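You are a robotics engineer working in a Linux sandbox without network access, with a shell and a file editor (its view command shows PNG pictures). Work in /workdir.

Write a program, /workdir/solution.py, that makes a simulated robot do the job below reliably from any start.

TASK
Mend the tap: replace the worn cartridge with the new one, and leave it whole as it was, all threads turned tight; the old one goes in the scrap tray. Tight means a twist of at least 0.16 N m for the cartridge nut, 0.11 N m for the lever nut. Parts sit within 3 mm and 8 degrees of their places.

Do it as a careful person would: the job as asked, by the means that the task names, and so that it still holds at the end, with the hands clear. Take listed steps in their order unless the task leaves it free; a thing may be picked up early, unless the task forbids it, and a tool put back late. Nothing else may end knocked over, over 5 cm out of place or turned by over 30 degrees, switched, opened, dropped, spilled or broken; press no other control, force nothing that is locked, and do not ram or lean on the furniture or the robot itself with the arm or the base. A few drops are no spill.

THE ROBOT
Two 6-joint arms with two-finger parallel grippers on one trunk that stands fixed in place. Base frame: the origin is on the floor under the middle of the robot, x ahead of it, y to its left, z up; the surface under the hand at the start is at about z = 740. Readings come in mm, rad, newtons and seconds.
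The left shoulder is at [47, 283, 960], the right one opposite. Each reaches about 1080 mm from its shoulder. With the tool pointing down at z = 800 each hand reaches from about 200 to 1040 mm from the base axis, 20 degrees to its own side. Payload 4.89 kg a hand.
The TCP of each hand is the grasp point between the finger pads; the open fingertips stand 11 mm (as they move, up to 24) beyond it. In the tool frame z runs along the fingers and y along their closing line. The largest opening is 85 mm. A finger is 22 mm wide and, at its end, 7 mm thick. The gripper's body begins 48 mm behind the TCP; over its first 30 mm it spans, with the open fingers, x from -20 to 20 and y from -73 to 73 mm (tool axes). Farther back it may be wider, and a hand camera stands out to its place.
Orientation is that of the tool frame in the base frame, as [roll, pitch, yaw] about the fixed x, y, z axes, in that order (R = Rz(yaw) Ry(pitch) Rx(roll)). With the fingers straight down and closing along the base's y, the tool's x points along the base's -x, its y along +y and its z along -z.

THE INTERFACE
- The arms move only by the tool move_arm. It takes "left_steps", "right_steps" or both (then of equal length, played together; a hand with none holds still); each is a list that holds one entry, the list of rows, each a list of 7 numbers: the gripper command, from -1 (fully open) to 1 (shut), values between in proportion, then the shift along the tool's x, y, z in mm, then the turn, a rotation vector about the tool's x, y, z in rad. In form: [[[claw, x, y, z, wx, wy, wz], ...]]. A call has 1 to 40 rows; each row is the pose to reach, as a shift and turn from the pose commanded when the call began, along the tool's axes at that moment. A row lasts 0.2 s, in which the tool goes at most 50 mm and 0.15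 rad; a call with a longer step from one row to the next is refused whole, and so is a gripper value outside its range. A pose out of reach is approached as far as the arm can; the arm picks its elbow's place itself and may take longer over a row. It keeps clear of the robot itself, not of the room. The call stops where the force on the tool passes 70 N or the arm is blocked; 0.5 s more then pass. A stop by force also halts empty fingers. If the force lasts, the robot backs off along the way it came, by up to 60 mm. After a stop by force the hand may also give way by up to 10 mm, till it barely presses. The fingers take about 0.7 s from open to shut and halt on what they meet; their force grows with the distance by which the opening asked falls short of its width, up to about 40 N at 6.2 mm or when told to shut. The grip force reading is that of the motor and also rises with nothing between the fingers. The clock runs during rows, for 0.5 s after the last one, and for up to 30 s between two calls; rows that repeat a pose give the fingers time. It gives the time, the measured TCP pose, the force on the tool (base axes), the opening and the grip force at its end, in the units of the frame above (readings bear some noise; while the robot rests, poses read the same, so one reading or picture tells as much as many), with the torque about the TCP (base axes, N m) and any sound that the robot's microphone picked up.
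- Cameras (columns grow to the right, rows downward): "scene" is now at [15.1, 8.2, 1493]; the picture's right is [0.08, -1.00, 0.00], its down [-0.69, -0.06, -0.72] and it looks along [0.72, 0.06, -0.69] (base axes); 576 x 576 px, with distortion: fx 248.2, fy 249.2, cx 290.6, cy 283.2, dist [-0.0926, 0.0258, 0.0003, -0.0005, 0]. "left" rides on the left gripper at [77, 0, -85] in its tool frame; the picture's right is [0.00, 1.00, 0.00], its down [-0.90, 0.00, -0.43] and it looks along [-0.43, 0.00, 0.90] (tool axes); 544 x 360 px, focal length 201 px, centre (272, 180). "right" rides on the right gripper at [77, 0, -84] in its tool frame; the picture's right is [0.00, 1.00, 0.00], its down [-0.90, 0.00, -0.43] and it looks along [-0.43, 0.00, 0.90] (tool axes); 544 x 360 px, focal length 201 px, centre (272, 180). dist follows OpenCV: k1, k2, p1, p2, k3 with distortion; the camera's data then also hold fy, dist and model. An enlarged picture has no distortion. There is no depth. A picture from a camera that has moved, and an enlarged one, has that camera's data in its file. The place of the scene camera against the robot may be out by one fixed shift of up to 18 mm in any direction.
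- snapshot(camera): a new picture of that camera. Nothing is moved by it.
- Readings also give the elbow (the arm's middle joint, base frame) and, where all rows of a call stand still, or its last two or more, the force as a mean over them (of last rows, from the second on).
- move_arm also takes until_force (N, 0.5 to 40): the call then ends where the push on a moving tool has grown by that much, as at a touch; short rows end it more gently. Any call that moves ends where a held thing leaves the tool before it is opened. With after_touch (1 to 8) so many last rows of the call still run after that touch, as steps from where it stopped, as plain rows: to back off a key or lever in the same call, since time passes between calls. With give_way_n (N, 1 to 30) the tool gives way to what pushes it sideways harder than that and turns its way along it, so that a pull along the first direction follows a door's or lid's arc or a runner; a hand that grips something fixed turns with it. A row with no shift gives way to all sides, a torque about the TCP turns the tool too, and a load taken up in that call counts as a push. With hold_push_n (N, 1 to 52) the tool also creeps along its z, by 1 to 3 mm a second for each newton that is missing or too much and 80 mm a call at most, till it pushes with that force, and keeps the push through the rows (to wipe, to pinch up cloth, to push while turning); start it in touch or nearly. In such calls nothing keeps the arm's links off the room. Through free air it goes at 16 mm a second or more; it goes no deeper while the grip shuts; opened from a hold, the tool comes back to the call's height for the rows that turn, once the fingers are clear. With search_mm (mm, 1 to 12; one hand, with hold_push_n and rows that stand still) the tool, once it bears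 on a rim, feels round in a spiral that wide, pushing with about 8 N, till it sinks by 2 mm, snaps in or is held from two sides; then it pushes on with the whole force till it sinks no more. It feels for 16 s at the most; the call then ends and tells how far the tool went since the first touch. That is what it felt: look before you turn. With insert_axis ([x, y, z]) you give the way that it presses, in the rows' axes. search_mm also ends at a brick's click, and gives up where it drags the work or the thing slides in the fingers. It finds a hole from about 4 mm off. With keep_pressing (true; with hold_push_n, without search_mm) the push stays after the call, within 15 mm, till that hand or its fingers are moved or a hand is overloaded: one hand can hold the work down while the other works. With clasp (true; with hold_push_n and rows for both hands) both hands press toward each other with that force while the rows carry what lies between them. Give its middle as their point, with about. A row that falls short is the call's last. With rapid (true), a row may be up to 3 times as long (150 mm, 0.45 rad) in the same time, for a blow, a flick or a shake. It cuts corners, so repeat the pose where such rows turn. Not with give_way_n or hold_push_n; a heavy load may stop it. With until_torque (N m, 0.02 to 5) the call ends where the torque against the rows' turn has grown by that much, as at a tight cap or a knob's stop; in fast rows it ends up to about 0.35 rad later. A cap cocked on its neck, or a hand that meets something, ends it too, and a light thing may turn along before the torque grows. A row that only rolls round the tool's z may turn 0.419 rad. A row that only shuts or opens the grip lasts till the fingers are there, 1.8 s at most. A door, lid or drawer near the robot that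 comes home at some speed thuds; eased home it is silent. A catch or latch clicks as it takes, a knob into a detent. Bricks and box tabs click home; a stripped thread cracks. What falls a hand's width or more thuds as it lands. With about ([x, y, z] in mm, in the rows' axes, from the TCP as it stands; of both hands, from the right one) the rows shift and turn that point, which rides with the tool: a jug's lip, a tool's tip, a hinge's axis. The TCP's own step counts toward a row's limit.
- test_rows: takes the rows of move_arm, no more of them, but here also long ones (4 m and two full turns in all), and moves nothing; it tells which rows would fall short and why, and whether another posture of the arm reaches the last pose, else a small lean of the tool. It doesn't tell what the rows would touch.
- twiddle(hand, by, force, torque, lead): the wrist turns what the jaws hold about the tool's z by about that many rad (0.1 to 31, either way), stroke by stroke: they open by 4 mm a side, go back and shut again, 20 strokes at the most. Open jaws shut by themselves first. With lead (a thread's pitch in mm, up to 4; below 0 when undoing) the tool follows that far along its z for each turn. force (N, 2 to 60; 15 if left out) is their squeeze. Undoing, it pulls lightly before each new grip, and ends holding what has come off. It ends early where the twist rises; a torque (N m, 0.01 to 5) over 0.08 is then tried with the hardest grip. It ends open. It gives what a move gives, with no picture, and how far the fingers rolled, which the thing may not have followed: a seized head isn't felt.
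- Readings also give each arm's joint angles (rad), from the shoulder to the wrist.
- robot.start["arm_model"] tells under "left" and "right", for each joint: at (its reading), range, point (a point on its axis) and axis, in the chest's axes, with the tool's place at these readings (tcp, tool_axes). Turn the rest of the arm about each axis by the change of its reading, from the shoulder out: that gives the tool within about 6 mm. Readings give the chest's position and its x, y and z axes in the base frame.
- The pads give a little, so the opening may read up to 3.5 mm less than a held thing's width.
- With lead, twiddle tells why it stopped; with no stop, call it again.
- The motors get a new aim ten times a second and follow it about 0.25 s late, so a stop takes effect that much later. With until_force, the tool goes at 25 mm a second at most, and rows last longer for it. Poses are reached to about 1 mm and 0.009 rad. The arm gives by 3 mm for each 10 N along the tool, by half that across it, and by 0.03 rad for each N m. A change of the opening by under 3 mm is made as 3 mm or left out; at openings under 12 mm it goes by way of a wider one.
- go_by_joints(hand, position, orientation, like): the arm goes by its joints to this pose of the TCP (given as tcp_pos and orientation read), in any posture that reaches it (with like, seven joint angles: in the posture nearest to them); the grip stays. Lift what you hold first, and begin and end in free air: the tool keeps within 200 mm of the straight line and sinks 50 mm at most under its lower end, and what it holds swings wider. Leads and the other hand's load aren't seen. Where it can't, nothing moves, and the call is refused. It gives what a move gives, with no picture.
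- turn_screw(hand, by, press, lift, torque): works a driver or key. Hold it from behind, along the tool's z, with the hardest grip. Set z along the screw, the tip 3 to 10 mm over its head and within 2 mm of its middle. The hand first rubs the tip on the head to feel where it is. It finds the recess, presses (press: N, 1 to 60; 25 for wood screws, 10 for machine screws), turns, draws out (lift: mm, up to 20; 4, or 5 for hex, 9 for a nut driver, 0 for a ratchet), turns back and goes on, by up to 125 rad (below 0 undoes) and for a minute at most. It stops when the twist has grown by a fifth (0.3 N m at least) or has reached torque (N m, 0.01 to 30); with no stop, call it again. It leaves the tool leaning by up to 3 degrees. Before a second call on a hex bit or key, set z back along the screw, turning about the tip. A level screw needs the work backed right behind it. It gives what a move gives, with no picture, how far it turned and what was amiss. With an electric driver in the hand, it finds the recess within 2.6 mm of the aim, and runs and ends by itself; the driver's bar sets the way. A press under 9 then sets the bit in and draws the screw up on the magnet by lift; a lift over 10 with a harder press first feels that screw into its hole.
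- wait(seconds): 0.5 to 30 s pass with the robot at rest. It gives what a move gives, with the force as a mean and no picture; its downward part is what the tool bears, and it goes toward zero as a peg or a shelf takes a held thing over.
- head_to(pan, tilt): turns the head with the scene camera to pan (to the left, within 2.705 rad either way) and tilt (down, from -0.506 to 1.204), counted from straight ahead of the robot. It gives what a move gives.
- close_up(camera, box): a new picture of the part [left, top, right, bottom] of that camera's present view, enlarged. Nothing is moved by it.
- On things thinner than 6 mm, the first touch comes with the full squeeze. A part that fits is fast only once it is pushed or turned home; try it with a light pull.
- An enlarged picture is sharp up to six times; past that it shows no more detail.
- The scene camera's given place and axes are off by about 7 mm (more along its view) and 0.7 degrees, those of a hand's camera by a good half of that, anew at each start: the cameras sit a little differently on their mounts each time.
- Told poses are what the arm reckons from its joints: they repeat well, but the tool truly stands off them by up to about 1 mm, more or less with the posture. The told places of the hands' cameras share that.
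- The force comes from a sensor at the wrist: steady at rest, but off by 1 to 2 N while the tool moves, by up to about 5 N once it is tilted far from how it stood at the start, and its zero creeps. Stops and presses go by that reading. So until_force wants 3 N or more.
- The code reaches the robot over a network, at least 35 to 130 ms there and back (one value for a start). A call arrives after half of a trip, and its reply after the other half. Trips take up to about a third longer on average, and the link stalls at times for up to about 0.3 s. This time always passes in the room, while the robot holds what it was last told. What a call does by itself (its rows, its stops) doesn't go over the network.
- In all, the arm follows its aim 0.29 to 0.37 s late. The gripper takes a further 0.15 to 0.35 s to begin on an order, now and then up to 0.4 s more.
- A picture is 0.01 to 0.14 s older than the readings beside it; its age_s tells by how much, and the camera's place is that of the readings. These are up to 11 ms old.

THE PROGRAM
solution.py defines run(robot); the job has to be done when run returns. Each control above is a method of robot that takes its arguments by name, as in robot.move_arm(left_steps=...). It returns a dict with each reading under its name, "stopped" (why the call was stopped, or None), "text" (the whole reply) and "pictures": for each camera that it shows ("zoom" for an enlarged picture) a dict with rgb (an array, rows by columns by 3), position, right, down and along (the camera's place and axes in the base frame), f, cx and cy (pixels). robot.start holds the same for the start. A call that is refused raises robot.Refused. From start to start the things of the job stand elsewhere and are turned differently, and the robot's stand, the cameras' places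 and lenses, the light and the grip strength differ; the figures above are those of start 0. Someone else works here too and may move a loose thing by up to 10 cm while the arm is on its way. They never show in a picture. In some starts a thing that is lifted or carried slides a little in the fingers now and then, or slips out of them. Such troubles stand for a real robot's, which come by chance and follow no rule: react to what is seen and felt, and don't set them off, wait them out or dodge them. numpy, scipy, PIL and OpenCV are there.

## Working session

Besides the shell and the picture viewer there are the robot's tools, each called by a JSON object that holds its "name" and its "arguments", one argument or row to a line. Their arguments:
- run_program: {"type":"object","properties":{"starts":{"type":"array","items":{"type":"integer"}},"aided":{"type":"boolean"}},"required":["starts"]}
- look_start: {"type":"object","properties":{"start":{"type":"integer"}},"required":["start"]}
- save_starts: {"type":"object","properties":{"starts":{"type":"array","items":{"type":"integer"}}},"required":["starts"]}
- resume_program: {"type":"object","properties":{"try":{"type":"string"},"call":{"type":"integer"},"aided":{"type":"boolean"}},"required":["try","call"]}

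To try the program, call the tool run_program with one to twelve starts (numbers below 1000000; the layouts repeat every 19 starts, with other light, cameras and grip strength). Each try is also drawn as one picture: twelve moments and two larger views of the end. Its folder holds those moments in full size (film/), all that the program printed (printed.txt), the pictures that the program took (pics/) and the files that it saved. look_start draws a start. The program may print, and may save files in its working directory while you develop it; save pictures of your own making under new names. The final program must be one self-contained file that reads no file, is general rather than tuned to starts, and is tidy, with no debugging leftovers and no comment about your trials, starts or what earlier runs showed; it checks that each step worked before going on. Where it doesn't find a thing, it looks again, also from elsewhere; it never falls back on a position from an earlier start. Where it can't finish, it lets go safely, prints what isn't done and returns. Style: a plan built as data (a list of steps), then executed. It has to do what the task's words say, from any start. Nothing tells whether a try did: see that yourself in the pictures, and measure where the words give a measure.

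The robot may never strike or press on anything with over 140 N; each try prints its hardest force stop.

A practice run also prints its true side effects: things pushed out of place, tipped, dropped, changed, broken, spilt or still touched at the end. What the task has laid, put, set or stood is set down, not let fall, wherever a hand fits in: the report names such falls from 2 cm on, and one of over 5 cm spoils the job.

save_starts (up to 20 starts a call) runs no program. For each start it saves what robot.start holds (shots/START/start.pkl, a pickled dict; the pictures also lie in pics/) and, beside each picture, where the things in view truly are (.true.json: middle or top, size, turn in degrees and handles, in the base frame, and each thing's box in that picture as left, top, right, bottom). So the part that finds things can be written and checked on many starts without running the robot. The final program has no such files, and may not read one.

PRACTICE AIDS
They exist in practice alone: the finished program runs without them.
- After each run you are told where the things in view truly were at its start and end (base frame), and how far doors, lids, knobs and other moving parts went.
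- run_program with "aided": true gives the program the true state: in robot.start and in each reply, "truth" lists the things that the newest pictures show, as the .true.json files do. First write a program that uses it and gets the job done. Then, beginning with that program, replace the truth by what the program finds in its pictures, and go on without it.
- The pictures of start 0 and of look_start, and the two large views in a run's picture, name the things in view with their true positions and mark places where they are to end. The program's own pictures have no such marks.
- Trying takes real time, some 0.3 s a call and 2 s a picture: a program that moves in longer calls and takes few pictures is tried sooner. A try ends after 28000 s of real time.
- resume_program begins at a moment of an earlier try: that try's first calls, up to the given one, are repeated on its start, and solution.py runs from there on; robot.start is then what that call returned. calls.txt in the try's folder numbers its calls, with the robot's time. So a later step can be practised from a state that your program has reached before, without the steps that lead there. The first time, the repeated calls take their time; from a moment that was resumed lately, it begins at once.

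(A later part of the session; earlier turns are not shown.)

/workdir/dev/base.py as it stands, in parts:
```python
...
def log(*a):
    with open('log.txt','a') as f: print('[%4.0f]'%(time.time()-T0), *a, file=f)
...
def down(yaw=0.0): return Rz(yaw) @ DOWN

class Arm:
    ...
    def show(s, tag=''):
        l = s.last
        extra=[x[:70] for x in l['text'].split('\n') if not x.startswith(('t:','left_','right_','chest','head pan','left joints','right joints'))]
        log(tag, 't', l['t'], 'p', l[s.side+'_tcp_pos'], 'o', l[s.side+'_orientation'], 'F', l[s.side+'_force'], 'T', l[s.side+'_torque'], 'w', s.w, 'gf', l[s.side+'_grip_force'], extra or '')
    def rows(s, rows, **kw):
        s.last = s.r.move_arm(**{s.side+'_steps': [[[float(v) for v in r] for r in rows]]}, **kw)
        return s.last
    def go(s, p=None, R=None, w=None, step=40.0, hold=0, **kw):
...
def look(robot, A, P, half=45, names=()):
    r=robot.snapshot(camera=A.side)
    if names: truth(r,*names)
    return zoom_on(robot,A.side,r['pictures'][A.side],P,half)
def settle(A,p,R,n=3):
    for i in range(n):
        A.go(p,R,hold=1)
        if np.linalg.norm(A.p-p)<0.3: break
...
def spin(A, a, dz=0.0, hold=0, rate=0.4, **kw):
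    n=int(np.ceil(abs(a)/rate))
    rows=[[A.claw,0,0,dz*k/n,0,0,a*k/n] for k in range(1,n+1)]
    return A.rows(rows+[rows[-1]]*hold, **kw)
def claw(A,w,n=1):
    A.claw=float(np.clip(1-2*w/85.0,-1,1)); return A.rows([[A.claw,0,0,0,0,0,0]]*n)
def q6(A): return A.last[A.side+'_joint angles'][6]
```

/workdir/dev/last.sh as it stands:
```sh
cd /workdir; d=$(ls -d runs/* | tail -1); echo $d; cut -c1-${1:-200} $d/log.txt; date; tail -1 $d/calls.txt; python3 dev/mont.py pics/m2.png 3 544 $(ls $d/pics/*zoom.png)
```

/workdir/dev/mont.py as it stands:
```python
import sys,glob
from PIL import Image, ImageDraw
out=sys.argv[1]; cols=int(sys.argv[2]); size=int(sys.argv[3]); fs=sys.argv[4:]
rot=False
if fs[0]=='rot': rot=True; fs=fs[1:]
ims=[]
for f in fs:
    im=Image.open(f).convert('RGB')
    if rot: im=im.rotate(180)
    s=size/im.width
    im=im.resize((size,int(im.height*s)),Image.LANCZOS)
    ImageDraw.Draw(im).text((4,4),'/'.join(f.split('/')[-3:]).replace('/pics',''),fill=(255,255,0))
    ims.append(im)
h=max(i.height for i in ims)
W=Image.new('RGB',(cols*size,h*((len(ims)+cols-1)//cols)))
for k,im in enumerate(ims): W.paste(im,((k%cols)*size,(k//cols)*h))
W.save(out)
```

```bash
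bash /workdir/dev/last.sh
```

```text
runs/010_start0
[  45] down t 409.5 p [760.5, -130.2, 815.1] o [-3.14, 0.005, 3.14] F [0.2, 0.1, 1.0] T [0.03, 0.05, 0.01] w 8.1 gf 39.6 ['stopped in row 9 (left hand): the force on the tool changed by as much']
[  47] released t 412.8 p [760.7, -129.9, 875.1] o [-3.138, -0.003, 3.14] F [-0.3, 0.2, -0.7] T [0.0, -0.02, -0.01] w 29.7 gf 0.0 
[  47]     TRUTH [('worn cartridge', [760.0, -130.0, 782.0], -90.0, 0)]
[  53] grip new t 421.6 p [614.5, 80.6, 811.2] o [3.14, -0.002, 3.122] F [0.0, -0.2, 0.1] T [0.07, 0.02, -0.01] w 8.1 gf 40.2 
[  53]     TRUTH [('new cartridge', [614.0, 81.0, 778.0], 179.0, 0)]
[  61]     TRUTH [('new cartridge', [751.0, 150.0, 915.0], -180.0, 0)]
[  62] push t 430.4 p [750.4, 149.9, 944.1] o [-3.142, -0.003, -3.14] F [0.0, 0.0, -0.1] T [0.02, 0.02, 0.0] w 8.1 gf 39.7 
[  63] push t 431.7 p [749.8, 149.9, 940.3] o [-3.142, -0.003, -3.14] F [-0.1, 0.3, 0.1] T [-0.02, -0.01, 0.0] w 8.1 gf 39.6 
[  65] push t 433.1 p [750.4, 150.1, 938.0] o [-3.142, -0.003, -3.14] F [-0.4, 0.3, 3.7] T [0.04, 0.09, 0.0] w 8.1 gf 39.2 
[  66] push t 434.5 p [750.6, 149.8, 935.3] o [3.141, -0.002, -3.14] F [0.0, 0.6, 6.3] T [0.0, 0.04, 0.01] w 8.1 gf 40.0 
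[  67] push t 435.8 p [750.6, 149.9, 932.2] o [3.141, -0.004, -3.14] F [-1.1, 0.6, 9.5] T [0.04, 0.07, -0.01] w 8.1 gf 39.4 
[  69] push t 437.2 p [750.4, 149.7, 928.6] o [3.141, -0.004, -3.14] F [-1.0, 0.9, 9.1] T [-0.01, 0.08, 0.0] w 8.1 gf 39.5 
[  70] push t 438.6 p [750.6, 149.8, 924.3] o [3.141, -0.004, -3.14] F [-1.4, 0.4, 10.2] T [0.06, 0.06, 0.0] w 8.1 gf 40.1 
[  72] push t 439.9 p [750.6, 150.0, 920.0] o [3.141, -0.004, -3.14] F [-0.8, 0.4, 9.6] T [0.06, 0.08, -0.01] w 8.1 gf 40.1 
[  73] push t 441.3 p [750.5, 149.8, 916.7] o [3.141, -0.004, -3.14] F [-0.8, 0.9, 9.7] T [-0.01, 0.09, 0.0] w 8.1 gf 40.4 
[  74] push t 442.7 p [750.5, 149.8, 912.8] o [3.141, -0.002, -3.14] F [-2.1, 1.3, 10.9] T [0.0, 0.08, 0.0] w 8.1 gf 40.1 
[  77]     TRUTH [('new cartridge', [750.0, 150.0, 880.0], -180.0, 0)]
[  83] grip nut t 455.1 p [519.6, 329.9, 764.6] o [-3.142, 0.0, -3.14] F [0.2, 0.3, -0.1] T [-0.01, 0.05, -0.02] w 41.6 gf 39.3 
[ 100]     TRUTH [('cartridge nut', [749.0, 150.0, 934.0], 85.0, 0)]
[ 106] nut down t 476.1 p [750.3, 150.0, 890.4] o [-3.14, -0.002, -0.532] F [0.4, 0.2, 1.1] T [0.04, 0.03, -0.01] w 41.6 gf 39.4 ['stopped in row 22 (left hand): the force on the tool changed by as mu
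[ 107]     TRUTH [('cartridge nut', [750.0, 150.0, 874.0], 84.0, 0)]
[ 108] press t 477.4 p [750.3, 150.0, 890.4] o [-3.14, -0.002, -0.532] F [0.4, 0.4, 2.7] T [0.04, 0.1, -0.01] w 41.6 gf 39.0 
[ 111]   turn t 480.2 p [749.7, 149.9, 890.0] o [-3.14, -0.002, -2.328] F [-0.1, 0.4, 3.2] T [0.01, 0.05, 0.04] w 41.6 gf 39.4 
[ 115]   turn t 483.0 p [749.8, 150.5, 889.8] o [-3.138, 0.0, 2.152] F [0.1, 3.1, 3.2] T [0.0, 0.11, 0.03] w 41.6 gf 39.4 
[ 119]   turn t 485.7 p [750.5, 150.3, 889.3] o [-3.136, 0.0, 0.351] F [-0.4, 2.0, 3.7] T [0.21, 0.04, 0.02] w 41.6 gf 39.2 
[ 120]     TRUTH [('cartridge nut', [750.0, 150.0, 872.0], 135.0, 0)]
[ 125] grip t 492.9 p [750.8, 149.7, 888.5] o [-3.142, -0.004, -0.524] F [3.3, 0.6, 0.3] T [0.01, -0.01, -0.02] w 40.5 gf 39.6 
[ 128]   turn t 495.7 p [749.4, 149.6, 888.1] o [3.14, -0.004, -2.335] F [-3.7, 1.0, 0.6] T [0.0, 0.05, 0.04] w 40.5 gf 39.3 
[ 132]   turn t 498.5 p [749.4, 150.8, 887.7] o [3.142, -0.002, 2.153] F [-4.3, 1.8, 0.6] T [0.47, -0.08, 0.01] w 40.5 gf 39.4 
[ 137]   turn t 501.2 p [750.8, 150.5, 887.2] o [-3.141, -0.002, 0.353] F [2.1, 3.7, 0.1] T [-0.12, 0.05, 0.02] w 40.5 gf 39.2 
[ 137]     TRUTH [('cartridge nut', [750.0, 150.0, 871.0], -175.0, 0)]
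[ 143] grip t 508.6 p [750.3, 150.1, 887.6] o [-3.138, -0.003, -0.529] F [-0.1, 0.9, 0.1] T [-0.06, 0.0, -0.01] w 41.6 gf 39.4 
[ 146]   turn t 511.4 p [749.7, 150.1, 887.1] o [-3.138, -0.003, -2.33] F [0.1, 0.1, 0.1] T [0.0, -0.15, 0.03] w 41.6 gf 39.7 
[ 150]   turn t 514.2 p [749.7, 150.7, 886.8] o [-3.136, 0.002, 2.149] F [-0.8, 3.9, 0.1] T [-0.13, -0.01, 0.03] w 41.6 gf 39.2 
[ 154]   turn t 517.0 p [750.4, 150.3, 886.0] o [-3.135, 0.0, 0.352] F [0.2, 3.2, 0.5] T [0.21, 0.16, 0.0] w 41.6 gf 39.8 
[ 155]     TRUTH [('cartridge nut', [750.0, 150.0, 870.0], -124.0, 0)]
[ 160] grip t 524.3 p [750.6, 149.9, 886.3] o [3.142, -0.003, -0.53] F [-0.2, 0.6, 0.2] T [-0.06, -0.01, 0.0] w 42.1 gf 39.8 
[ 164]   turn t 527.1 p [749.6, 149.6, 885.8] o [-3.142, 0.0, -2.334] F [0.7, 0.1, 0.0] T [0.09, 0.28, -0.01] w 42.1 gf 39.5 
[ 168]   turn t 530.3 p [749.8, 150.5, 885.4] o [-3.141, -0.002, 2.174] F [0.1, 0.8, 0.3] T [-0.02, 0.22, -0.19] w 42.1 gf 39.9 ['stopped in row 10 (left hand): the torque grew by the amount asked; th
[ 169]     TRUTH [('cartridge nut', [750.0, 150.0, 869.0], 30.0, 0)]
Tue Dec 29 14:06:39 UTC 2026
271 530.4 s snapshot
```

View /workdir/pics/m2.png

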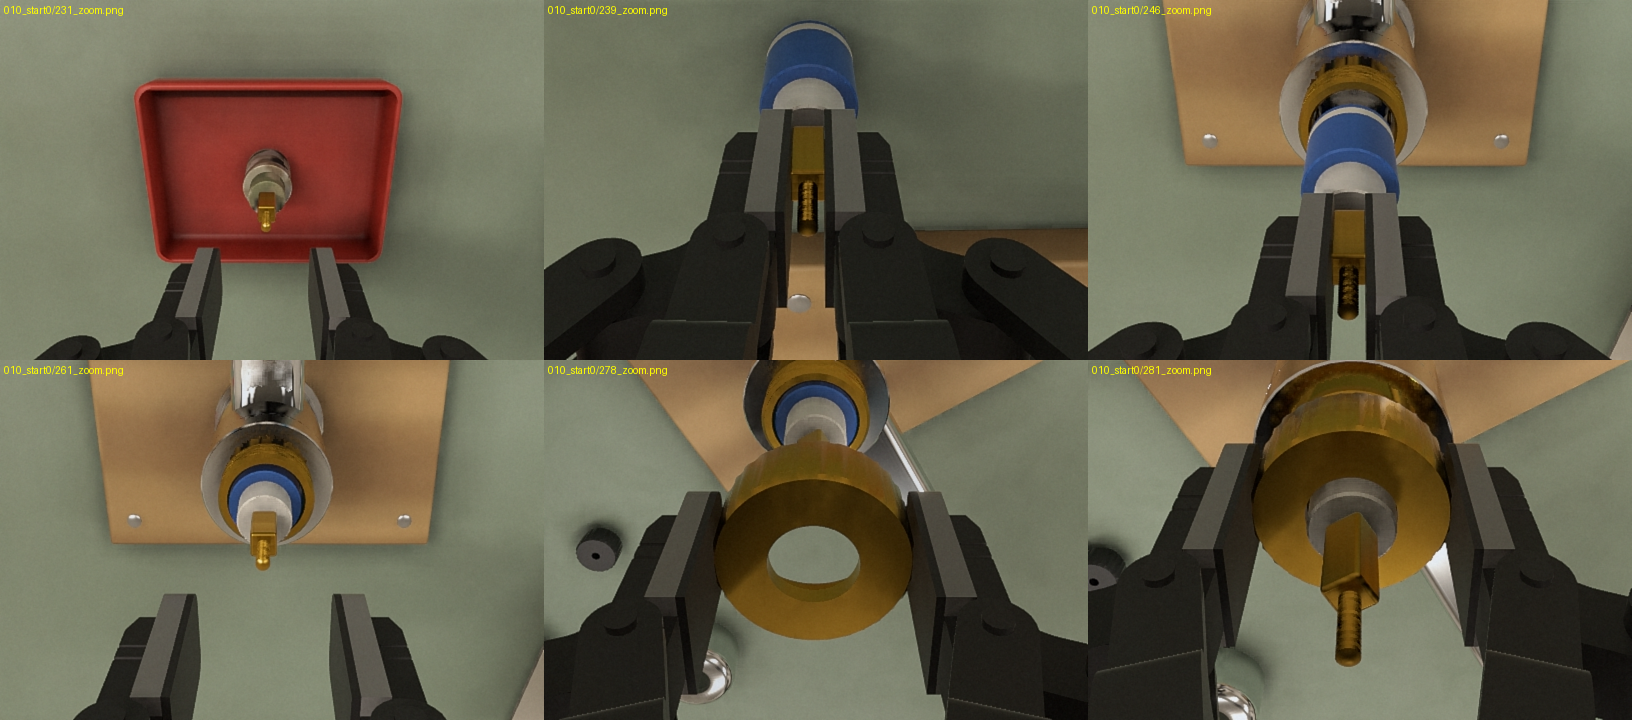

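```bash
cd /workdir; cat > dev/e1.py <<'EOF'
def run(robot):
    L = Arm(robot,'left'); T=np.array([750,150.])
    L.last=robot.wait(seconds=0.5); L.show('rest')
    for j in range(24):
        spin(L,0.02 if j<10 else 0.06,hold=1); l=L.last
        r=robot.snapshot(camera='left') if j%4==3 else {}
        log(j, l['left_orientation'][2], l['left_torque'][2], L.w, [x for x in l['text'].split('\n') if 'heard' in x], [(t['centre'][2],t['yaw']) for t in r.get('truth',[]) if t['name']=='cartridge nut'])
EOF
cat dev/base.py dev/e1.py > solution.py
```

```text
(no output)
```

{"name": "resume_program", "arguments": {
  "try": "010_start0",
  "call": 271,
  "aided": true
}}

```text
start 0: the program ran to its end; ended at 560 s after 31 calls; force stops 0; side effects: mx ring is still touched; picture: runs/011_start0/film.png
truly, at the start (base frame, mm): new cartridge middle [614.0, 80.0, 778.0], turned 179.0 degrees; mixer lever middle [714.0, 150.0, 898.0], turned -90.0 degrees; dome cover middle [750.0, 150.0, 870.0], turned -90.0 degrees; lever nut middle [750.0, 150.0, 916.0], turned -90.0 degrees; scrap top [760.0, -130.0, 744.0], turned -90.0 degrees
truly, at the end (base frame, mm): new cartridge middle [750.0, 150.0, 880.0], turned 178.0 degrees; mixer lever middle [685.0, 420.0, 751.0], turned -90.0 degrees; cartridge nut middle [750.0, 150.0, 869.0], turned 9.0 degrees; dome cover middle [600.0, 330.0, 754.0], turned -90.0 degrees; lever nut middle [700.0, 331.0, 747.0], turned -90.0 degrees; worn cartridge middle [760.0, -130.0, 782.0], turned -90.0 degrees; scrap top [760.0, -130.0, 744.0], turned -90.0 degrees; scrap tray middle [760.0, -130.0, 754.0], turned -90.0 degrees; tap leaflet middle [940.0, 534.0, 873.0], turned -100.0 degrees
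```

```bash
bash /workdir/dev/last.sh 2>/dev/null
```

```text
runs/011_start0
[ 115] rest t 531.5 p [749.6, 150.6, 885.4] o [3.142, -0.001, 2.182] F [2.1, 0.7, 0.1] T [-0.23, 0.41, -0.01] w 42.1 gf 39.2 
[ 116] 0 2.169 0.1 42.1 [] []
[ 118] 1 2.147 0.2 42.1 [] []
[ 119] 2 2.131 0.23 42.1 [] []
[ 121] 3 2.11 0.24 42.1 [] [(869.0, 27.0)]
[ 123] 4 2.091 0.33 42.1 [] []
[ 124] 5 2.072 0.25 42.1 [] []
[ 126] 6 2.054 0.41 42.1 [] []
[ 128] 7 2.032 0.3 42.1 [] [(869.0, 22.0)]
[ 130] 8 2.016 0.49 42.1 [] []
[ 131] 9 1.998 0.5 42.1 [] []
[ 133] 10 1.937 0.5 42.1 [] []
[ 135] 11 1.878 0.44 42.1 [] [(869.0, 19.0)]
[ 136] 12 1.813 0.34 41.6 [] []
[ 137] 13 1.754 0.26 41.6 [] []
[ 139] 14 1.684 0.08 41.3 [] []
[ 141] 15 1.637 0.53 40.8 [] [(869.0, 18.0)]
[ 143] 16 1.581 0.6 40.5 [] []
[ 145] 17 1.527 0.7 40.8 [] []
[ 146] 18 1.47 0.83 40.8 [] []
[ 149] 19 1.405 0.72 41.3 [] [(869.0, 10.0)]
[ 150] 20 1.34 0.63 41.6 [] []
[ 152] 21 1.279 0.59 42.1 [] []
[ 153] 22 1.218 0.53 42.1 [] []
[ 156] 23 1.155 0.34 42.1 [] [(869.0, 9.0)]
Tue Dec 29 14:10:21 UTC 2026
302 560.1 s snapshot
```

```bash
cd /workdir; cat > dev/e1.py <<'EOF'
def brief(L,tag,r=None,name=None):
    l=L.last
    log(tag, l['left_tcp_pos'], l['left_orientation'][2], 'F',l['left_force'],'Tz', l['left_torque'][2], L.w, [x[:60] for x in l['text'].split('\n') if 'heard' in x or 'stopped' in x], [(t['centre'],t['yaw'],t['tilt']) for t in (r or {}).get('truth',[]) if t['name']==name])
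def run(robot):
    L = Arm(robot,'left'); T=np.array([750,150.])
    claw(L,62); L.go([*T,980]); spin(L,q6(L)-0.2)
    L.go([600,330,980],down(0),w=62); settle(L,[600,330,768],down(0)); claw(L,0); brief(L,'grip dome')
    L.go([600,330,980]); L.go([*T,980],down(0)); settle(L,[*T,950],down(0))
    L.go([*T,880],step=3,until_force=4); brief(L,'dome down',robot.snapshot(camera='left'),'dome cover')
    for k in range(7):
        L.rows([[1,0,0,1.5,0,0,0]]*2); brief(L,' push')
    brief(L,'dome',robot.snapshot(camera='left'),'dome cover')
    L.go([*T,884]); claw(L,62); L.go([*T,980])
    L.go([720,420,980],down(0),w=62); settle(L,[720.7,420.4,765],down(0)); claw(L,0); brief(L,'grip lever')
    L.go([720,420,980]); L.go([*T,980],down(0)); settle(L,[*T,948],down(0))
    look(robot,L,[*T,925],60)
    L.go([*T,908],step=2,until_force=4); brief(L,'lever down',robot.snapshot(camera='left'),'mixer lever')
    for k in range(2):
        L.rows([[1,0,0,1.5,0,0,0]]*2); brief(L,' push')
    L.go([*T,912]); claw(L,62); L.go([*T,980]); brief(L,'lever',robot.snapshot(camera='left'),'mixer lever')
    L.go([700,331,980],down(0),w=40); settle(L,[699.8,330.7,766],down(0)); claw(L,0); brief(L,'grip knob')
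    L.go([700,331,980]); L.go([*T,980],down(0)); settle(L,[*T,950],down(0)); spin(L,q6(L)-2.8); settle(L,[*T,950],L.R)
    look(robot,L,[*T,925],60)
    L.go([*T,930],step=2,until_force=4); brief(L,'knob down',robot.snapshot(camera='left'),'lever nut')
    for k in range(8):
        if k: spin(L,q6(L)-2.8); claw(L,0); brief(L,'grip')
        else: L.rows([[1,0,0,1,0,0,0]]*2); brief(L,'press')
        for j in range(2):
            spin(L,2.7,0.8*2.7/6.283,hold=1,rate=0.2,until_torque=0.08); brief(L,'  turn')
            if L.last['stopped']: break
        brief(L,'   ',robot.snapshot(camera='left'),'lever nut')
        if L.last['stopped']: break
        claw(L,36)
    for j in range(16):
        spin(L,0.03 if j<10 else 0.06,hold=1); brief(L,j,robot.snapshot(camera='left') if j%4==3 else {},'lever nut')
EOF
cat dev/base.py dev/e1.py > solution.py
```

```text
(no output)
```

{"name": "resume_program", "arguments": {
  "try": "011_start0",
  "call": 278,
  "aided": true
}}

```text
start 0: the program ran to its end; ended at 719 s after 112 calls; force stops 0; side effects: mx knob is still touched; picture: runs/012_start0/film.png
truly, at the start (base frame, mm): new cartridge middle [614.0, 80.0, 778.0], turned 179.0 degrees; mixer lever middle [714.0, 150.0, 898.0], turned -90.0 degrees; dome cover middle [750.0, 150.0, 870.0], turned -90.0 degrees; lever nut middle [750.0, 150.0, 916.0], turned -90.0 degrees; scrap top [760.0, -130.0, 744.0], turned -90.0 degrees
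truly, at the end (base frame, mm): new cartridge middle [750.0, 150.0, 880.0], turned 180.0 degrees; mixer lever middle [629.0, 427.0, 751.0], turned -89.0 degrees; cartridge nut middle [750.0, 150.0, 869.0], turned 25.0 degrees; dome cover middle [750.0, 150.0, 871.0], turned -90.0 degrees; lever nut middle [750.0, 150.0, 916.0], turned 57.0 degrees; worn cartridge middle [760.0, -130.0, 782.0], turned -90.0 degrees; scrap top [760.0, -130.0, 744.0], turned -90.0 degrees; scrap tray middle [760.0, -130.0, 754.0], turned -90.0 degrees; tap leaflet middle [940.0, 534.0, 873.0], turned -100.0 degrees
```

```bash
bash /workdir/dev/last.sh 2>/dev/null
```

```text
runs/012_start0
[  15] grip dome [599.3, 330.2, 768.8] -3.138 F [-0.1, 0.9, 0.6] Tz -0.01 48.9 [] []
[  24] dome down [749.7, 150.2, 885.9] -3.138 F [0.3, 0.5, 1.5] Tz -0.01 48.9 ['stopped in row 24 (left hand): the force on the tool changed'] [([750.0, 150.0, 871.0], -90.0, 0)]
[  25]  push [749.6, 150.2, 885.9] -3.138 F [0.3, 0.5, 2.7] Tz -0.01 48.9 [] []
[  26]  push [749.8, 150.1, 885.8] -3.138 F [0.2, 0.7, 6.5] Tz -0.02 48.9 [] []
[  27]  push [749.9, 150.1, 885.8] -3.138 F [-0.7, 0.7, 9.0] Tz -0.01 48.9 [] []
[  28]  push [750.0, 150.0, 885.8] 3.136 F [-1.9, 0.9, 12.3] Tz 0.0 48.9 [] []
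[  29]  push [749.9, 150.3, 885.8] 3.135 F [0.5, -0.8, 14.0] Tz 0.0 48.9 [] []
[  29]  push [749.9, 150.2, 885.7] 3.135 F [-0.8, 0.7, 18.0] Tz 0.0 48.9 [] []
[  30]  push [749.9, 150.0, 885.7] 3.135 F [-0.9, 1.4, 20.3] Tz 0.0 48.9 [] []
[  31] dome [749.9, 150.0, 885.7] 3.135 F [-0.9, 1.4, 20.3] Tz 0.0 48.9 [] [([750.0, 150.0, 871.0], -90.0, 0)]
[  37] grip lever [721.0, 420.4, 764.3] 3.137 F [-0.1, 0.4, 1.2] Tz 0.0 0.0 [] []
[  44] lever down [749.5, 150.7, 941.7] -3.14 F [0.6, 0.1, 1.5] Tz 0.01 0.0 ['stopped in row 6 (left hand): the force on the tool changed '] [([629.0, 427.0, 751.0], -89.0, 0)]
[  45]  push [749.4, 150.7, 941.5] -3.14 F [-0.3, 0.4, 4.5] Tz 0.01 0.0 [] []
[  47]  push [749.4, 150.7, 941.4] -3.14 F [-0.6, 0.9, 6.4] Tz 0.01 0.0 [] []
[  51] lever [751.0, 149.1, 947.3] -3.14 F [0.5, -0.1, 0.2] Tz -0.02 62.4 [] [([629.0, 427.0, 751.0], -89.0, 0)]
[  55] grip knob [699.0, 330.2, 765.6] -3.141 F [0.4, 0.4, 0.8] Tz -0.01 24.0 [] []
[  67] knob down [750.2, 150.1, 937.2] -0.538 F [0.1, 0.4, 1.3] Tz -0.01 24.0 ['stopped in row 10 (left hand): the force on the tool changed'] [([750.0, 150.0, 919.0], 59.0, 0)]
[  67] press [750.2, 150.1, 937.2] -0.538 F [3.4, 0.3, 2.3] Tz -0.02 24.0 [] []
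[  72]   turn [749.8, 150.1, 936.8] 3.039 F [0.3, 0.2, 3.6] Tz 0.0 24.0 [] []
[  77]   turn [750.5, 150.4, 936.5] 0.341 F [3.4, 0.0, 2.6] Tz 0.02 24.0 [] []
[  77]     [750.5, 150.4, 936.5] 0.341 F [3.4, 0.0, 2.6] Tz 0.02 24.0 [] [([750.0, 150.0, 919.0], 109.0, 0)]
[  81] grip [749.6, 150.4, 935.8] -0.526 F [0.8, 1.2, 0.8] Tz 0.0 23.5 [] []
[  86]   turn [750.7, 150.1, 935.4] 3.051 F [3.7, 0.0, 0.4] Tz -0.01 23.5 [] []
[  91]   turn [749.7, 150.0, 935.3] 0.358 F [-0.2, 0.5, 0.9] Tz 0.02 23.2 [] []
[  92]     [749.7, 150.0, 935.3] 0.358 F [-0.2, 0.5, 0.9] Tz 0.02 23.2 [] [([750.0, 150.0, 918.0], 158.0, 0)]
[  95] grip [750.1, 150.3, 935.2] -0.539 F [1.2, 2.2, 0.9] Tz -0.03 23.5 [] []
[  99]   turn [750.4, 150.2, 934.9] 3.042 F [2.7, -0.1, 0.7] Tz -0.01 23.5 [] []
[ 104]   turn [749.7, 149.9, 934.5] 0.345 F [-0.4, 0.7, 1.1] Tz -0.02 23.5 [] []
[ 104]     [749.7, 149.9, 934.5] 0.345 F [-0.4, 0.7, 1.1] Tz -0.02 23.5 [] [([750.0, 150.0, 917.0], -149.0, 0)]
[ 107] grip [750.0, 150.0, 934.4] -0.53 F [0.8, 0.9, 1.0] Tz 0.01 24.0 [] []
[ 111]   turn [750.0, 150.0, 934.1] 3.053 F [0.3, 0.1, 0.9] Tz 0.02 24.0 [] []
[ 115]   turn [750.0, 150.1, 933.6] 0.353 F [-0.6, 0.2, 0.3] Tz 0.02 24.0 [] []
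[ 115]     [750.0, 150.1, 933.6] 0.353 F [-0.6, 0.2, 0.3] Tz 0.02 24.0 [] [([750.0, 150.0, 917.0], -99.0, 0)]
[ 118] grip [750.3, 150.0, 933.7] -0.532 F [-0.1, 0.4, 1.0] Tz -0.04 23.5 [] []
[ 124]   turn [749.8, 150.1, 933.4] 3.051 F [-0.5, 0.3, 0.3] Tz 0.0 23.5 [] []
[ 126]   turn [749.9, 150.3, 933.3] 2.416 F [0.1, 0.4, 0.5] Tz -0.11 23.5 ['stopped in row 5 (left hand): the torque grew by the amount '] []
[ 127]     [749.9, 150.3, 933.3] 2.416 F [0.1, 0.4, 0.5] Tz -0.11 23.5 ['stopped in row 5 (left hand): the torque grew by the amount '] [([750.0, 150.0, 916.0], 70.0, 0)]
[ 128] 0 [749.9, 150.2, 933.3] 2.398 F [-0.6, 0.4, 0.9] Tz 0.09 23.5 [] []
[ 129] 1 [749.8, 150.2, 933.3] 2.368 F [-0.1, 0.1, 1.0] Tz 0.12 23.5 [] []
[ 130] 2 [749.8, 150.2, 933.3] 2.335 F [0.0, -0.2, 0.6] Tz 0.13 23.5 [] []
[ 132] 3 [749.9, 150.2, 933.3] 2.309 F [-1.3, 0.3, 0.7] Tz 0.14 23.5 [] [([750.0, 150.0, 916.0], 63.0, 0)]
[ 133] 4 [749.8, 150.2, 933.2] 2.276 F [0.0, 0.6, 0.9] Tz 0.13 23.5 [] []
[ 134] 5 [749.8, 150.2, 933.2] 2.248 F [0.5, 0.0, 0.6] Tz 0.13 23.5 [] []
[ 135] 6 [749.9, 150.2, 933.2] 2.216 F [-0.2, 0.7, 0.7] Tz 0.1 23.5 [] []
[ 136] 7 [749.9, 150.3, 933.2] 2.197 F [-0.1, -0.4, 0.6] Tz 0.48 23.5 [] [([750.0, 150.0, 916.0], 57.0, 0)]
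[ 138] 8 [749.9, 150.3, 933.1] 2.166 F [-0.5, 0.0, 0.6] Tz 0.41 23.5 [] []
[ 139] 9 [749.8, 150.2, 933.0] 2.135 F [-0.2, -0.1, 0.9] Tz 0.41 23.5 [] []
[ 140] 10 [749.8, 150.2, 932.8] 2.075 F [-0.1, 0.0, 0.4] Tz 0.42 24.0 [] []
[ 142] 11 [749.8, 150.3, 932.6] 2.003 F [-0.3, -0.2, 0.7] Tz 0.13 24.0 [] [([750.0, 150.0, 916.0], 57.0, 0)]
[ 143] 12 [749.9, 150.2, 932.5] 1.946 F [-0.4, -0.2, -2.3] Tz 0.06 23.5 [] []
[ 144] 13 [750.0, 150.3, 932.2] 1.89 F [-0.1, 0.2, -2.6] Tz 0.23 23.5 [] []
[ 145] 14 [750.0, 150.1, 932.2] 1.833 F [-0.4, -0.6, -3.1] Tz 0.26 23.2 [] []
[ 147] 15 [750.1, 149.9, 932.3] 1.775 F [-0.1, -1.3, -2.9] Tz 0.38 23.2 [] [([750.0, 150.0, 916.0], 57.0, 0)]
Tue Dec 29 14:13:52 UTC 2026
390 718.9 s snapshot
```

```bash
cd /workdir; cat > dev/hand0.py <<'EOF'
import numpy as np, cv2, pickle, json, os, time
from scipy.spatial.transform import Rotation as Rot
T0=time.time()
def log(*a):
    with open('log.txt','a') as f: print('[%4.0f]'%(time.time()-T0), *a, file=f)
np.set_printoptions(precision=2, suppress=True, linewidth=200)
DOWN = np.diag([-1.0, 1.0, -1.0])
def turn(v): return Rot.from_rotvec(v).as_matrix()
def rotvec(R): return Rot.from_matrix(R).as_rotvec()
def attitude(yaw, lean=(0,0)):
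    return turn([lean[1], -lean[0], 0]) @ turn([0,0,yaw]) @ DOWN
def ext(w): return float(np.interp(w,[0,8,16,24,40,48,60,85],[23.8,24.2,24.1,23.9,22.5,21.2,18.8,10.7]))
class Hand:
    def __init__(s, robot, side):
        s.robot=robot; s.side=side; s.read(robot.start); s.ap=s.pos.copy(); s.aR=s.rot.copy()
        s.claw=1.0 if s.reply[side+'_grip_force']>10 else 1-2*min(s.width,85)/85
        s.yaw=0.0; s.lean=np.zeros(2)
    def read(s, r):
        s.reply=r; k=s.side
        s.pos=np.array(r[k+'_tcp_pos'],float); s.rot=Rot.from_euler('xyz',r[k+'_orientation']).as_matrix()
        s.force=np.array(r[k+'_force'],float); s.twist=r[k+'_torque'][2]; s.width=r[k+'_grip_width']; s.joints=r[k+'_joint angles']
    def play(s, rows, **kw):
        r=s.robot.move_arm(**{s.side+'_steps':[[[s.claw,*map(float,x)] for x in rows]]},**kw); s.read(r)
        if r['stopped']: s.ap=s.pos.copy(); s.aR=s.rot.copy()
        else: s.ap=s.ap+s.aR@rows[-1][:3]; s.aR=s.aR@turn(rows[-1][3:])
        return r['stopped']
    def rows_to(s,p,yaw,lean,step):
        n=int(max(1,np.ceil(np.linalg.norm(p-s.ap)/step),np.ceil((abs(yaw-s.yaw)+np.linalg.norm(lean-s.lean))/0.13)))
        rows=[]
        for k in range(1,n+1):
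            a=k/n; R=attitude(s.yaw+a*(yaw-s.yaw), s.lean+a*(lean-s.lean))
            rows.append(np.r_[s.aR.T@(p-s.ap)*a, rotvec(s.aR.T@R)])
        return rows
    def go(s,p,yaw=None,lean=None,w=None,step=40,hold=0,**kw):
        p=np.array(p,float); yaw=s.yaw if yaw is None else yaw; lean=s.lean if lean is None else np.array(lean,float)
        if w is not None: s.claw=1-2*w/85
        rows=s.rows_to(p,yaw,lean,step); rows+=[rows[-1]]*hold
        st=s.play(rows,**kw); s.yaw=yaw; s.lean=lean
        if not st and np.linalg.norm(s.force)<4:
            s.ap+=0.5*(s.pos-s.ap); s.aR=s.aR@turn(0.5*rotvec(s.aR.T@s.rot))
        return st
    def spin(s,a,dz=0.0,hold=0,rate=0.4,**kw):
        n=int(np.ceil(abs(a)/rate)); rows=[np.array([0,0,-dz*k/n,0,0,-a*k/n]) for k in range(1,n+1)]
        s.yaw+=a
        return s.play(rows+[rows[-1]]*hold,**kw)
    def grip(s,w):
        s.claw=1-2*w/85; return s.play([np.zeros(6)])
    def snap(s,name,P=None,zoom=1,cam=None):
        if zoom==1: r=s.robot.snapshot(camera=cam or s.side); pic=r['pictures'][cam or s.side]
        else:
            d=s.rot.T@(np.array(P,float)-s.pos)-[77,0,-85]
            z=d@[-0.43,0,0.903]; u=272+201.3*d[1]/z; v=180+201.3*(d@[-0.903,0,-0.43])/z
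            hw,hh=272/zoom,180/zoom
            u=np.clip(u,hw,544-hw); v=np.clip(v,hh,360-hh)
            r=s.robot.close_up(camera=s.side,box=[int(u-hw),int(v-hh),int(u+hw),int(v+hh)]); pic=r['pictures']['zoom']
        if s.side+'_tcp_pos' in r: s.read(r)
        d=dict(pic); d.update(pos=s.pos,rot=s.rot,width=s.width,truth=r.get('truth'),keys=list(r.keys()))
        pickle.dump(d,open(name+'.pkl','wb'))
        return d
def find(r,name):
    for t in r.get('truth') or []:
        if t['name']==name: return t
EOF
python3 - <<'EOF'
import json
L={}
for i in range(19):
    T={}
    for c in ['scene','left','right']:
        for t in json.load(open(f'/workdir/shots/{i}/pics/000_{c}.true.json'))['things']: T.setdefault(t['name'],t)
    L[i]=dict(tap=T['lever nut']['centre'][:2],new=T['new cartridge']['centre'][:2],newyaw=T['new cartridge']['yaw'],tray=T['scrap']['top'][:2],trayyaw=T['scrap']['yaw'])
json.dump(L,open('/workdir/dev/layouts.json','w'))
EOF
cat > dev/e2.py <<'EOF'
def run(robot):
    R=Hand(robot,'right'); R.go([380,-560,1150])
    H=Hand(robot,'left')
    H.go([520,120,1250],lean=(0.2,0),hold=1); d=H.snap('survey')
    log([(t['name'],t.get('centre'),t['size'],t['yaw']) for t in d['truth'] if 'leaf' in t['name']])
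    H.snap('survey2',[750,100,740],2)
    T=np.array((find(d,'lever nut') or find(robot.start,'lever nut'))['centre'][:2])
    C=np.array((find(robot.start,'new cartridge') or find(d,'new cartridge'))['centre'][:2])
    H.go([*(T-[60,0]),1080],lean=(0,0),hold=1); H.snap('tapfar',[*T,850],2)
    H.go([*T,1000]); H.go([*T,965],hold=1)
    for k,a in enumerate((0,1.57,-3.14,-1.45)):
        if a: H.spin(a,hold=1)
        H.snap(f'tap{k}',[*T,912],3)
    log('keys',d['keys'], H.snap('tapw',[*T,850],2)['keys'])
    H.spin(-H.yaw)
    H.go([*T,1040],hold=1); H.snap('tap4',[*T,912],4)
    H.spin(1.57,hold=1); H.snap('tap5',[*T,912],4); H.spin(-1.57)
    H.go([*T,965],w=0,hold=3); H.go([*T,940],step=1.5,until_force=3); log('touch',H.pos,H.force)
    H.go([*T,1000],w=85)
    far=np.linalg.norm(C-[60,420])>890
    if far:
        rows=H.rows_to(np.array([*C,860.]),0,np.zeros(2),1000)
        r=robot.test_rows(left_steps=[[[-1,*map(float,rows[-1])]]]); log({k:v for k,v in r.items() if not k.startswith(('left_','right_'))})
    else:
        rows=H.rows_to(np.array([*C,860.]),0,np.zeros(2),1000)
        r=robot.test_rows(left_steps=[[[-1,*map(float,rows[-1])]]]); log({k:v for k,v in r.items() if not k.startswith(('left_','right_'))})
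    H.go([*(C*0.5+T*0.5-[50,0]),1000],hold=1); H.snap('mid')
EOF
cat dev/hand0.py dev/e2.py > solution.py
```

```text
(no output)
```

{"name": "run_program", "arguments": {
  "starts": [0,1,2,3,4,5,6,7,8,9,10,11],
  "aided": true
}}

```text
start 0: the program ran to its end; ended at 33 s after 28 calls; force stops 0; side effects: none; picture: runs/013_start0/film.png
truly, at the start (base frame, mm): new cartridge middle [614.0, 80.0, 778.0], turned 179.0 degrees; mixer lever middle [714.0, 150.0, 898.0], turned -90.0 degrees; dome cover middle [750.0, 150.0, 870.0], turned -90.0 degrees; lever nut middle [750.0, 150.0, 916.0], turned -90.0 degrees; scrap top [760.0, -130.0, 744.0], turned -90.0 degrees
truly, at the end (base frame, mm): new cartridge middle [614.0, 80.0, 778.0], turned 179.0 degrees; mixer lever middle [714.0, 150.0, 898.0], turned -90.0 degrees; dome cover middle [750.0, 150.0, 870.0], turned -90.0 degrees; lever nut middle [750.0, 150.0, 916.0], turned -90.0 degrees; worn cartridge middle [750.0, 150.0, 880.0], turned -90.0 degrees; scrap top [760.0, -130.0, 744.0], turned -90.0 degrees; scrap tray middle [760.0, -130.0, 754.0], turned -90.0 degrees

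start 1: the program ran to its end; ended at 33 s after 28 calls; force stops 0; side effects: none; picture: runs/013_start1/film.png
truly, at the start (base frame, mm): new cartridge middle [923.0, 191.0, 778.0], turned 88.0 degrees; mixer lever middle [764.0, 250.0, 898.0], turned -90.0 degrees; dome cover middle [800.0, 250.0, 870.0], turned -90.0 degrees; lever nut middle [800.0, 250.0, 916.0], turned -90.0 degrees; scrap top [810.0, -30.0, 744.0], turned -90.0 degrees
truly, at the end (base frame, mm): new cartridge middle [923.0, 191.0, 778.0], turned 88.0 degrees; mixer lever middle [764.0, 250.0, 898.0], turned -90.0 degrees; dome cover middle [800.0, 250.0, 870.0], turned -90.0 degrees; lever nut middle [800.0, 250.0, 916.0], turned -90.0 degrees; worn cartridge middle [800.0, 250.0, 880.0], turned -90.0 degrees; scrap top [810.0, -30.0, 744.0], turned -90.0 degrees; scrap tray middle [810.0, -30.0, 754.0], turned -90.0 degrees; tap leaflet middle [1079.0, 454.0, 873.0], turned -91.0 degrees

start 2: the program ran to its end; ended at 32 s after 28 calls; force stops 0; side effects: none; picture: runs/013_start2/film.png
truly, at the start (base frame, mm): new cartridge middle [516.0, 96.0, 778.0], turned 103.0 degrees; mixer lever middle [614.0, 50.0, 898.0], turned -90.0 degrees; dome cover middle [650.0, 50.0, 870.0], turned -90.0 degrees; lever nut middle [650.0, 50.0, 916.0], turned -90.0 degrees; scrap top [569.0, -122.0, 744.0], turned 136.0 degrees
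truly, at the end (base frame, mm): new cartridge middle [516.0, 96.0, 778.0], turned 103.0 degrees; mixer lever middle [614.0, 50.0, 898.0], turned -90.0 degrees; dome cover middle [650.0, 50.0, 870.0], turned -90.0 degrees; lever nut middle [650.0, 50.0, 916.0], turned -90.0 degrees; worn cartridge middle [650.0, 50.0, 880.0], turned -90.0 degrees; scrap top [569.0, -122.0, 744.0], turned 136.0 degrees; scrap tray middle [569.0, -122.0, 754.0], turned 136.0 degrees

start 3: the program ran to its end; ended at 30 s after 28 calls; force stops 0; side effects: none; picture: runs/013_start3/film.png
truly, at the start (base frame, mm): new cartridge middle [808.0, 1.0, 778.0], turned -121.0 degrees; mixer lever middle [664.0, 50.0, 898.0], turned -90.0 degrees; dome cover middle [700.0, 50.0, 870.0], turned -90.0 degrees; lever nut middle [700.0, 50.0, 916.0], turned -90.0 degrees; scrap top [710.0, -230.0, 744.0], turned -90.0 degrees; scrap tray middle [710.0, -230.0, 754.0], turned -90.0 degrees
truly, at the end (base frame, mm): new cartridge middle [808.0, 1.0, 778.0], turned -121.0 degrees; mixer lever middle [664.0, 50.0, 898.0], turned -90.0 degrees; dome cover middle [700.0, 50.0, 870.0], turned -90.0 degrees; lever nut middle [700.0, 50.0, 916.0], turned -90.0 degrees; worn cartridge middle [700.0, 50.0, 880.0], turned -90.0 degrees; scrap top [710.0, -230.0, 744.0], turned -90.0 degrees; scrap tray middle [710.0, -230.0, 754.0], turned -90.0 degrees

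start 4: the program ran to its end; ended at 32 s after 28 calls; force stops 0; side effects: none; picture: runs/013_start4/film.png
truly, at the start (base frame, mm): new cartridge middle [668.0, 55.0, 778.0], turned 171.0 degrees; mixer lever middle [814.0, 200.0, 898.0], turned -90.0 degrees; dome cover middle [850.0, 200.0, 870.0], turned -90.0 degrees; lever nut middle [850.0, 200.0, 916.0], turned -90.0 degrees; scrap top [834.0, -3.0, 744.0], turned -170.0 degrees
truly, at the end (base frame, mm): new cartridge middle [668.0, 55.0, 778.0], turned 171.0 degrees; mixer lever middle [814.0, 200.0, 898.0], turned -90.0 degrees; dome cover middle [850.0, 200.0, 870.0], turned -90.0 degrees; lever nut middle [850.0, 200.0, 916.0], turned -90.0 degrees; worn cartridge middle [850.0, 200.0, 880.0], turned -90.0 degrees; scrap top [834.0, -3.0, 744.0], turned -170.0 degrees; scrap tray middle [834.0, -3.0, 754.0], turned -170.0 degrees

start 5: the program ran to its end; ended at 33 s after 28 calls; force stops 0; side effects: none; picture: runs/013_start5/film.png
truly, at the start (base frame, mm): new cartridge middle [523.0, -99.0, 778.0], turned -71.0 degrees; mixer lever middle [664.0, 50.0, 898.0], turned -90.0 degrees; dome cover middle [700.0, 50.0, 870.0], turned -90.0 degrees; lever nut middle [700.0, 50.0, 916.0], turned -90.0 degrees; scrap top [710.0, -230.0, 744.0], turned -90.0 degrees
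truly, at the end (base frame, mm): new cartridge middle [523.0, -99.0, 778.0], turned -71.0 degrees; mixer lever middle [664.0, 50.0, 898.0], turned -90.0 degrees; dome cover middle [700.0, 50.0, 870.0], turned -90.0 degrees; lever nut middle [700.0, 50.0, 916.0], turned -90.0 degrees; worn cartridge middle [700.0, 50.0, 880.0], turned -90.0 degrees; scrap top [710.0, -230.0, 744.0], turned -90.0 degrees; scrap tray middle [710.0, -230.0, 754.0], turned -90.0 degrees

start 6: the program ran to its end; ended at 31 s after 28 calls; force stops 0; side effects: none; picture: runs/013_start6/film.png
truly, at the start (base frame, mm): new cartridge middle [577.0, -135.0, 778.0], turned -43.0 degrees; mixer lever middle [664.0, 50.0, 898.0], turned -90.0 degrees; dome cover middle [700.0, 50.0, 870.0], turned -90.0 degrees; lever nut middle [700.0, 50.0, 916.0], turned -90.0 degrees; scrap top [744.0, -117.0, 744.0], turned -170.0 degrees; scrap tray middle [744.0, -117.0, 754.0], turned -170.0 degrees; tap leaflet middle [895.0, 207.0, 873.0], turned -89.0 degrees
truly, at the end (base frame, mm): new cartridge middle [577.0, -135.0, 778.0], turned -43.0 degrees; mixer lever middle [664.0, 50.0, 898.0], turned -90.0 degrees; dome cover middle [700.0, 50.0, 870.0], turned -90.0 degrees; lever nut middle [700.0, 50.0, 916.0], turned -90.0 degrees; worn cartridge middle [700.0, 50.0, 880.0], turned -90.0 degrees; scrap top [744.0, -117.0, 744.0], turned -170.0 degrees; scrap tray middle [744.0, -117.0, 754.0], turned -170.0 degrees; tap leaflet middle [895.0, 207.0, 873.0], turned -89.0 degrees

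start 7: the program ran to its end; ended at 34 s after 28 calls; force stops 0; side effects: none; picture: runs/013_start7/film.png
truly, at the start (base frame, mm): new cartridge middle [817.0, -22.0, 778.0], turned 78.0 degrees; mixer lever middle [714.0, 150.0, 898.0], turned -90.0 degrees; dome cover middle [750.0, 150.0, 870.0], turned -90.0 degrees; lever nut middle [750.0, 150.0, 916.0], turned -90.0 degrees; scrap top [651.0, -95.0, 744.0], turned -73.0 degrees; scrap tray middle [651.0, -95.0, 754.0], turned -73.0 degrees
truly, at the end (base frame, mm): new cartridge middle [817.0, -22.0, 778.0], turned 78.0 degrees; mixer lever middle [714.0, 150.0, 898.0], turned -90.0 degrees; dome cover middle [750.0, 150.0, 870.0], turned -90.0 degrees; lever nut middle [750.0, 150.0, 916.0], turned -90.0 degrees; worn cartridge middle [750.0, 150.0, 880.0], turned -90.0 degrees; scrap top [651.0, -95.0, 744.0], turned -73.0 degrees; scrap tray middle [651.0, -95.0, 754.0], turned -73.0 degrees

start 8: the program ran to its end; ended at 34 s after 28 calls; force stops 0; side effects: none; picture: runs/013_start8/film.png
truly, at the start (base frame, mm): new cartridge middle [507.0, 7.0, 778.0], turned 53.0 degrees; mixer lever middle [614.0, 200.0, 898.0], turned -90.0 degrees; dome cover middle [650.0, 200.0, 870.0], turned -90.0 degrees; lever nut middle [650.0, 200.0, 916.0], turned -90.0 degrees; scrap top [660.0, -80.0, 744.0], turned -90.0 degrees
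truly, at the end (base frame, mm): new cartridge middle [507.0, 7.0, 778.0], turned 53.0 degrees; mixer lever middle [614.0, 200.0, 898.0], turned -90.0 degrees; dome cover middle [650.0, 200.0, 870.0], turned -90.0 degrees; lever nut middle [650.0, 200.0, 916.0], turned -90.0 degrees; worn cartridge middle [650.0, 200.0, 880.0], turned -90.0 degrees; scrap top [660.0, -80.0, 744.0], turned -90.0 degrees; scrap tray middle [660.0, -80.0, 754.0], turned -90.0 degrees

start 9: the program ran to its end; ended at 32 s after 28 calls; force stops 0; side effects: none; picture: runs/013_start9/film.png
truly, at the start (base frame, mm): new cartridge middle [578.0, -97.0, 778.0], turned -39.0 degrees; mixer lever middle [714.0, 50.0, 898.0], turned -90.0 degrees; dome cover middle [750.0, 50.0, 870.0], turned -90.0 degrees; lever nut middle [750.0, 50.0, 916.0], turned -90.0 degrees; scrap top [760.0, -230.0, 744.0], turned -90.0 degrees
truly, at the end (base frame, mm): new cartridge middle [578.0, -97.0, 778.0], turned -39.0 degrees; mixer lever middle [714.0, 50.0, 898.0], turned -90.0 degrees; dome cover middle [750.0, 50.0, 870.0], turned -90.0 degrees; lever nut middle [750.0, 50.0, 916.0], turned -90.0 degrees; worn cartridge middle [750.0, 50.0, 880.0], turned -90.0 degrees; scrap top [760.0, -230.0, 744.0], turned -90.0 degrees; scrap tray middle [760.0, -230.0, 754.0], turned -90.0 degrees

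start 10: the program ran to its end; ended at 34 s after 28 calls; force stops 0; side effects: none; picture: runs/013_start10/film.png
truly, at the start (base frame, mm): new cartridge middle [687.0, 73.0, 778.0], turned 106.0 degrees; mixer lever middle [814.0, 150.0, 898.0], turned -90.0 degrees; dome cover middle [850.0, 150.0, 870.0], turned -90.0 degrees; lever nut middle [850.0, 150.0, 916.0], turned -90.0 degrees; scrap top [860.0, -130.0, 744.0], turned -90.0 degrees
truly, at the end (base frame, mm): new cartridge middle [687.0, 73.0, 778.0], turned 106.0 degrees; mixer lever middle [814.0, 150.0, 898.0], turned -90.0 degrees; dome cover middle [850.0, 150.0, 870.0], turned -90.0 degrees; lever nut middle [850.0, 150.0, 916.0], turned -90.0 degrees; worn cartridge middle [850.0, 150.0, 880.0], turned -90.0 degrees; scrap top [860.0, -130.0, 744.0], turned -90.0 degrees; scrap tray middle [860.0, -130.0, 754.0], turned -90.0 degrees

start 11: the program ran to its end; ended at 30 s after 28 calls; force stops 0; side effects: none; picture: runs/013_start11/film.png
truly, at the start (base frame, mm): new cartridge middle [912.0, 0.0, 778.0], turned -59.0 degrees; mixer lever middle [764.0, 150.0, 898.0], turned -90.0 degrees; dome cover middle [800.0, 150.0, 870.0], turned -90.0 degrees; lever nut middle [800.0, 150.0, 916.0], turned -90.0 degrees; scrap top [810.0, -130.0, 744.0], turned -90.0 degrees; scrap tray middle [810.0, -130.0, 754.0], turned -90.0 degrees
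truly, at the end (base frame, mm): new cartridge middle [912.0, 0.0, 778.0], turned -59.0 degrees; mixer lever middle [764.0, 150.0, 898.0], turned -90.0 degrees; dome cover middle [800.0, 150.0, 870.0], turned -90.0 degrees; lever nut middle [800.0, 150.0, 916.0], turned -90.0 degrees; worn cartridge middle [800.0, 150.0, 880.0], turned -90.0 degrees; scrap top [810.0, -130.0, 744.0], turned -90.0 degrees; scrap tray middle [810.0, -130.0, 754.0], turned -90.0 degrees
```

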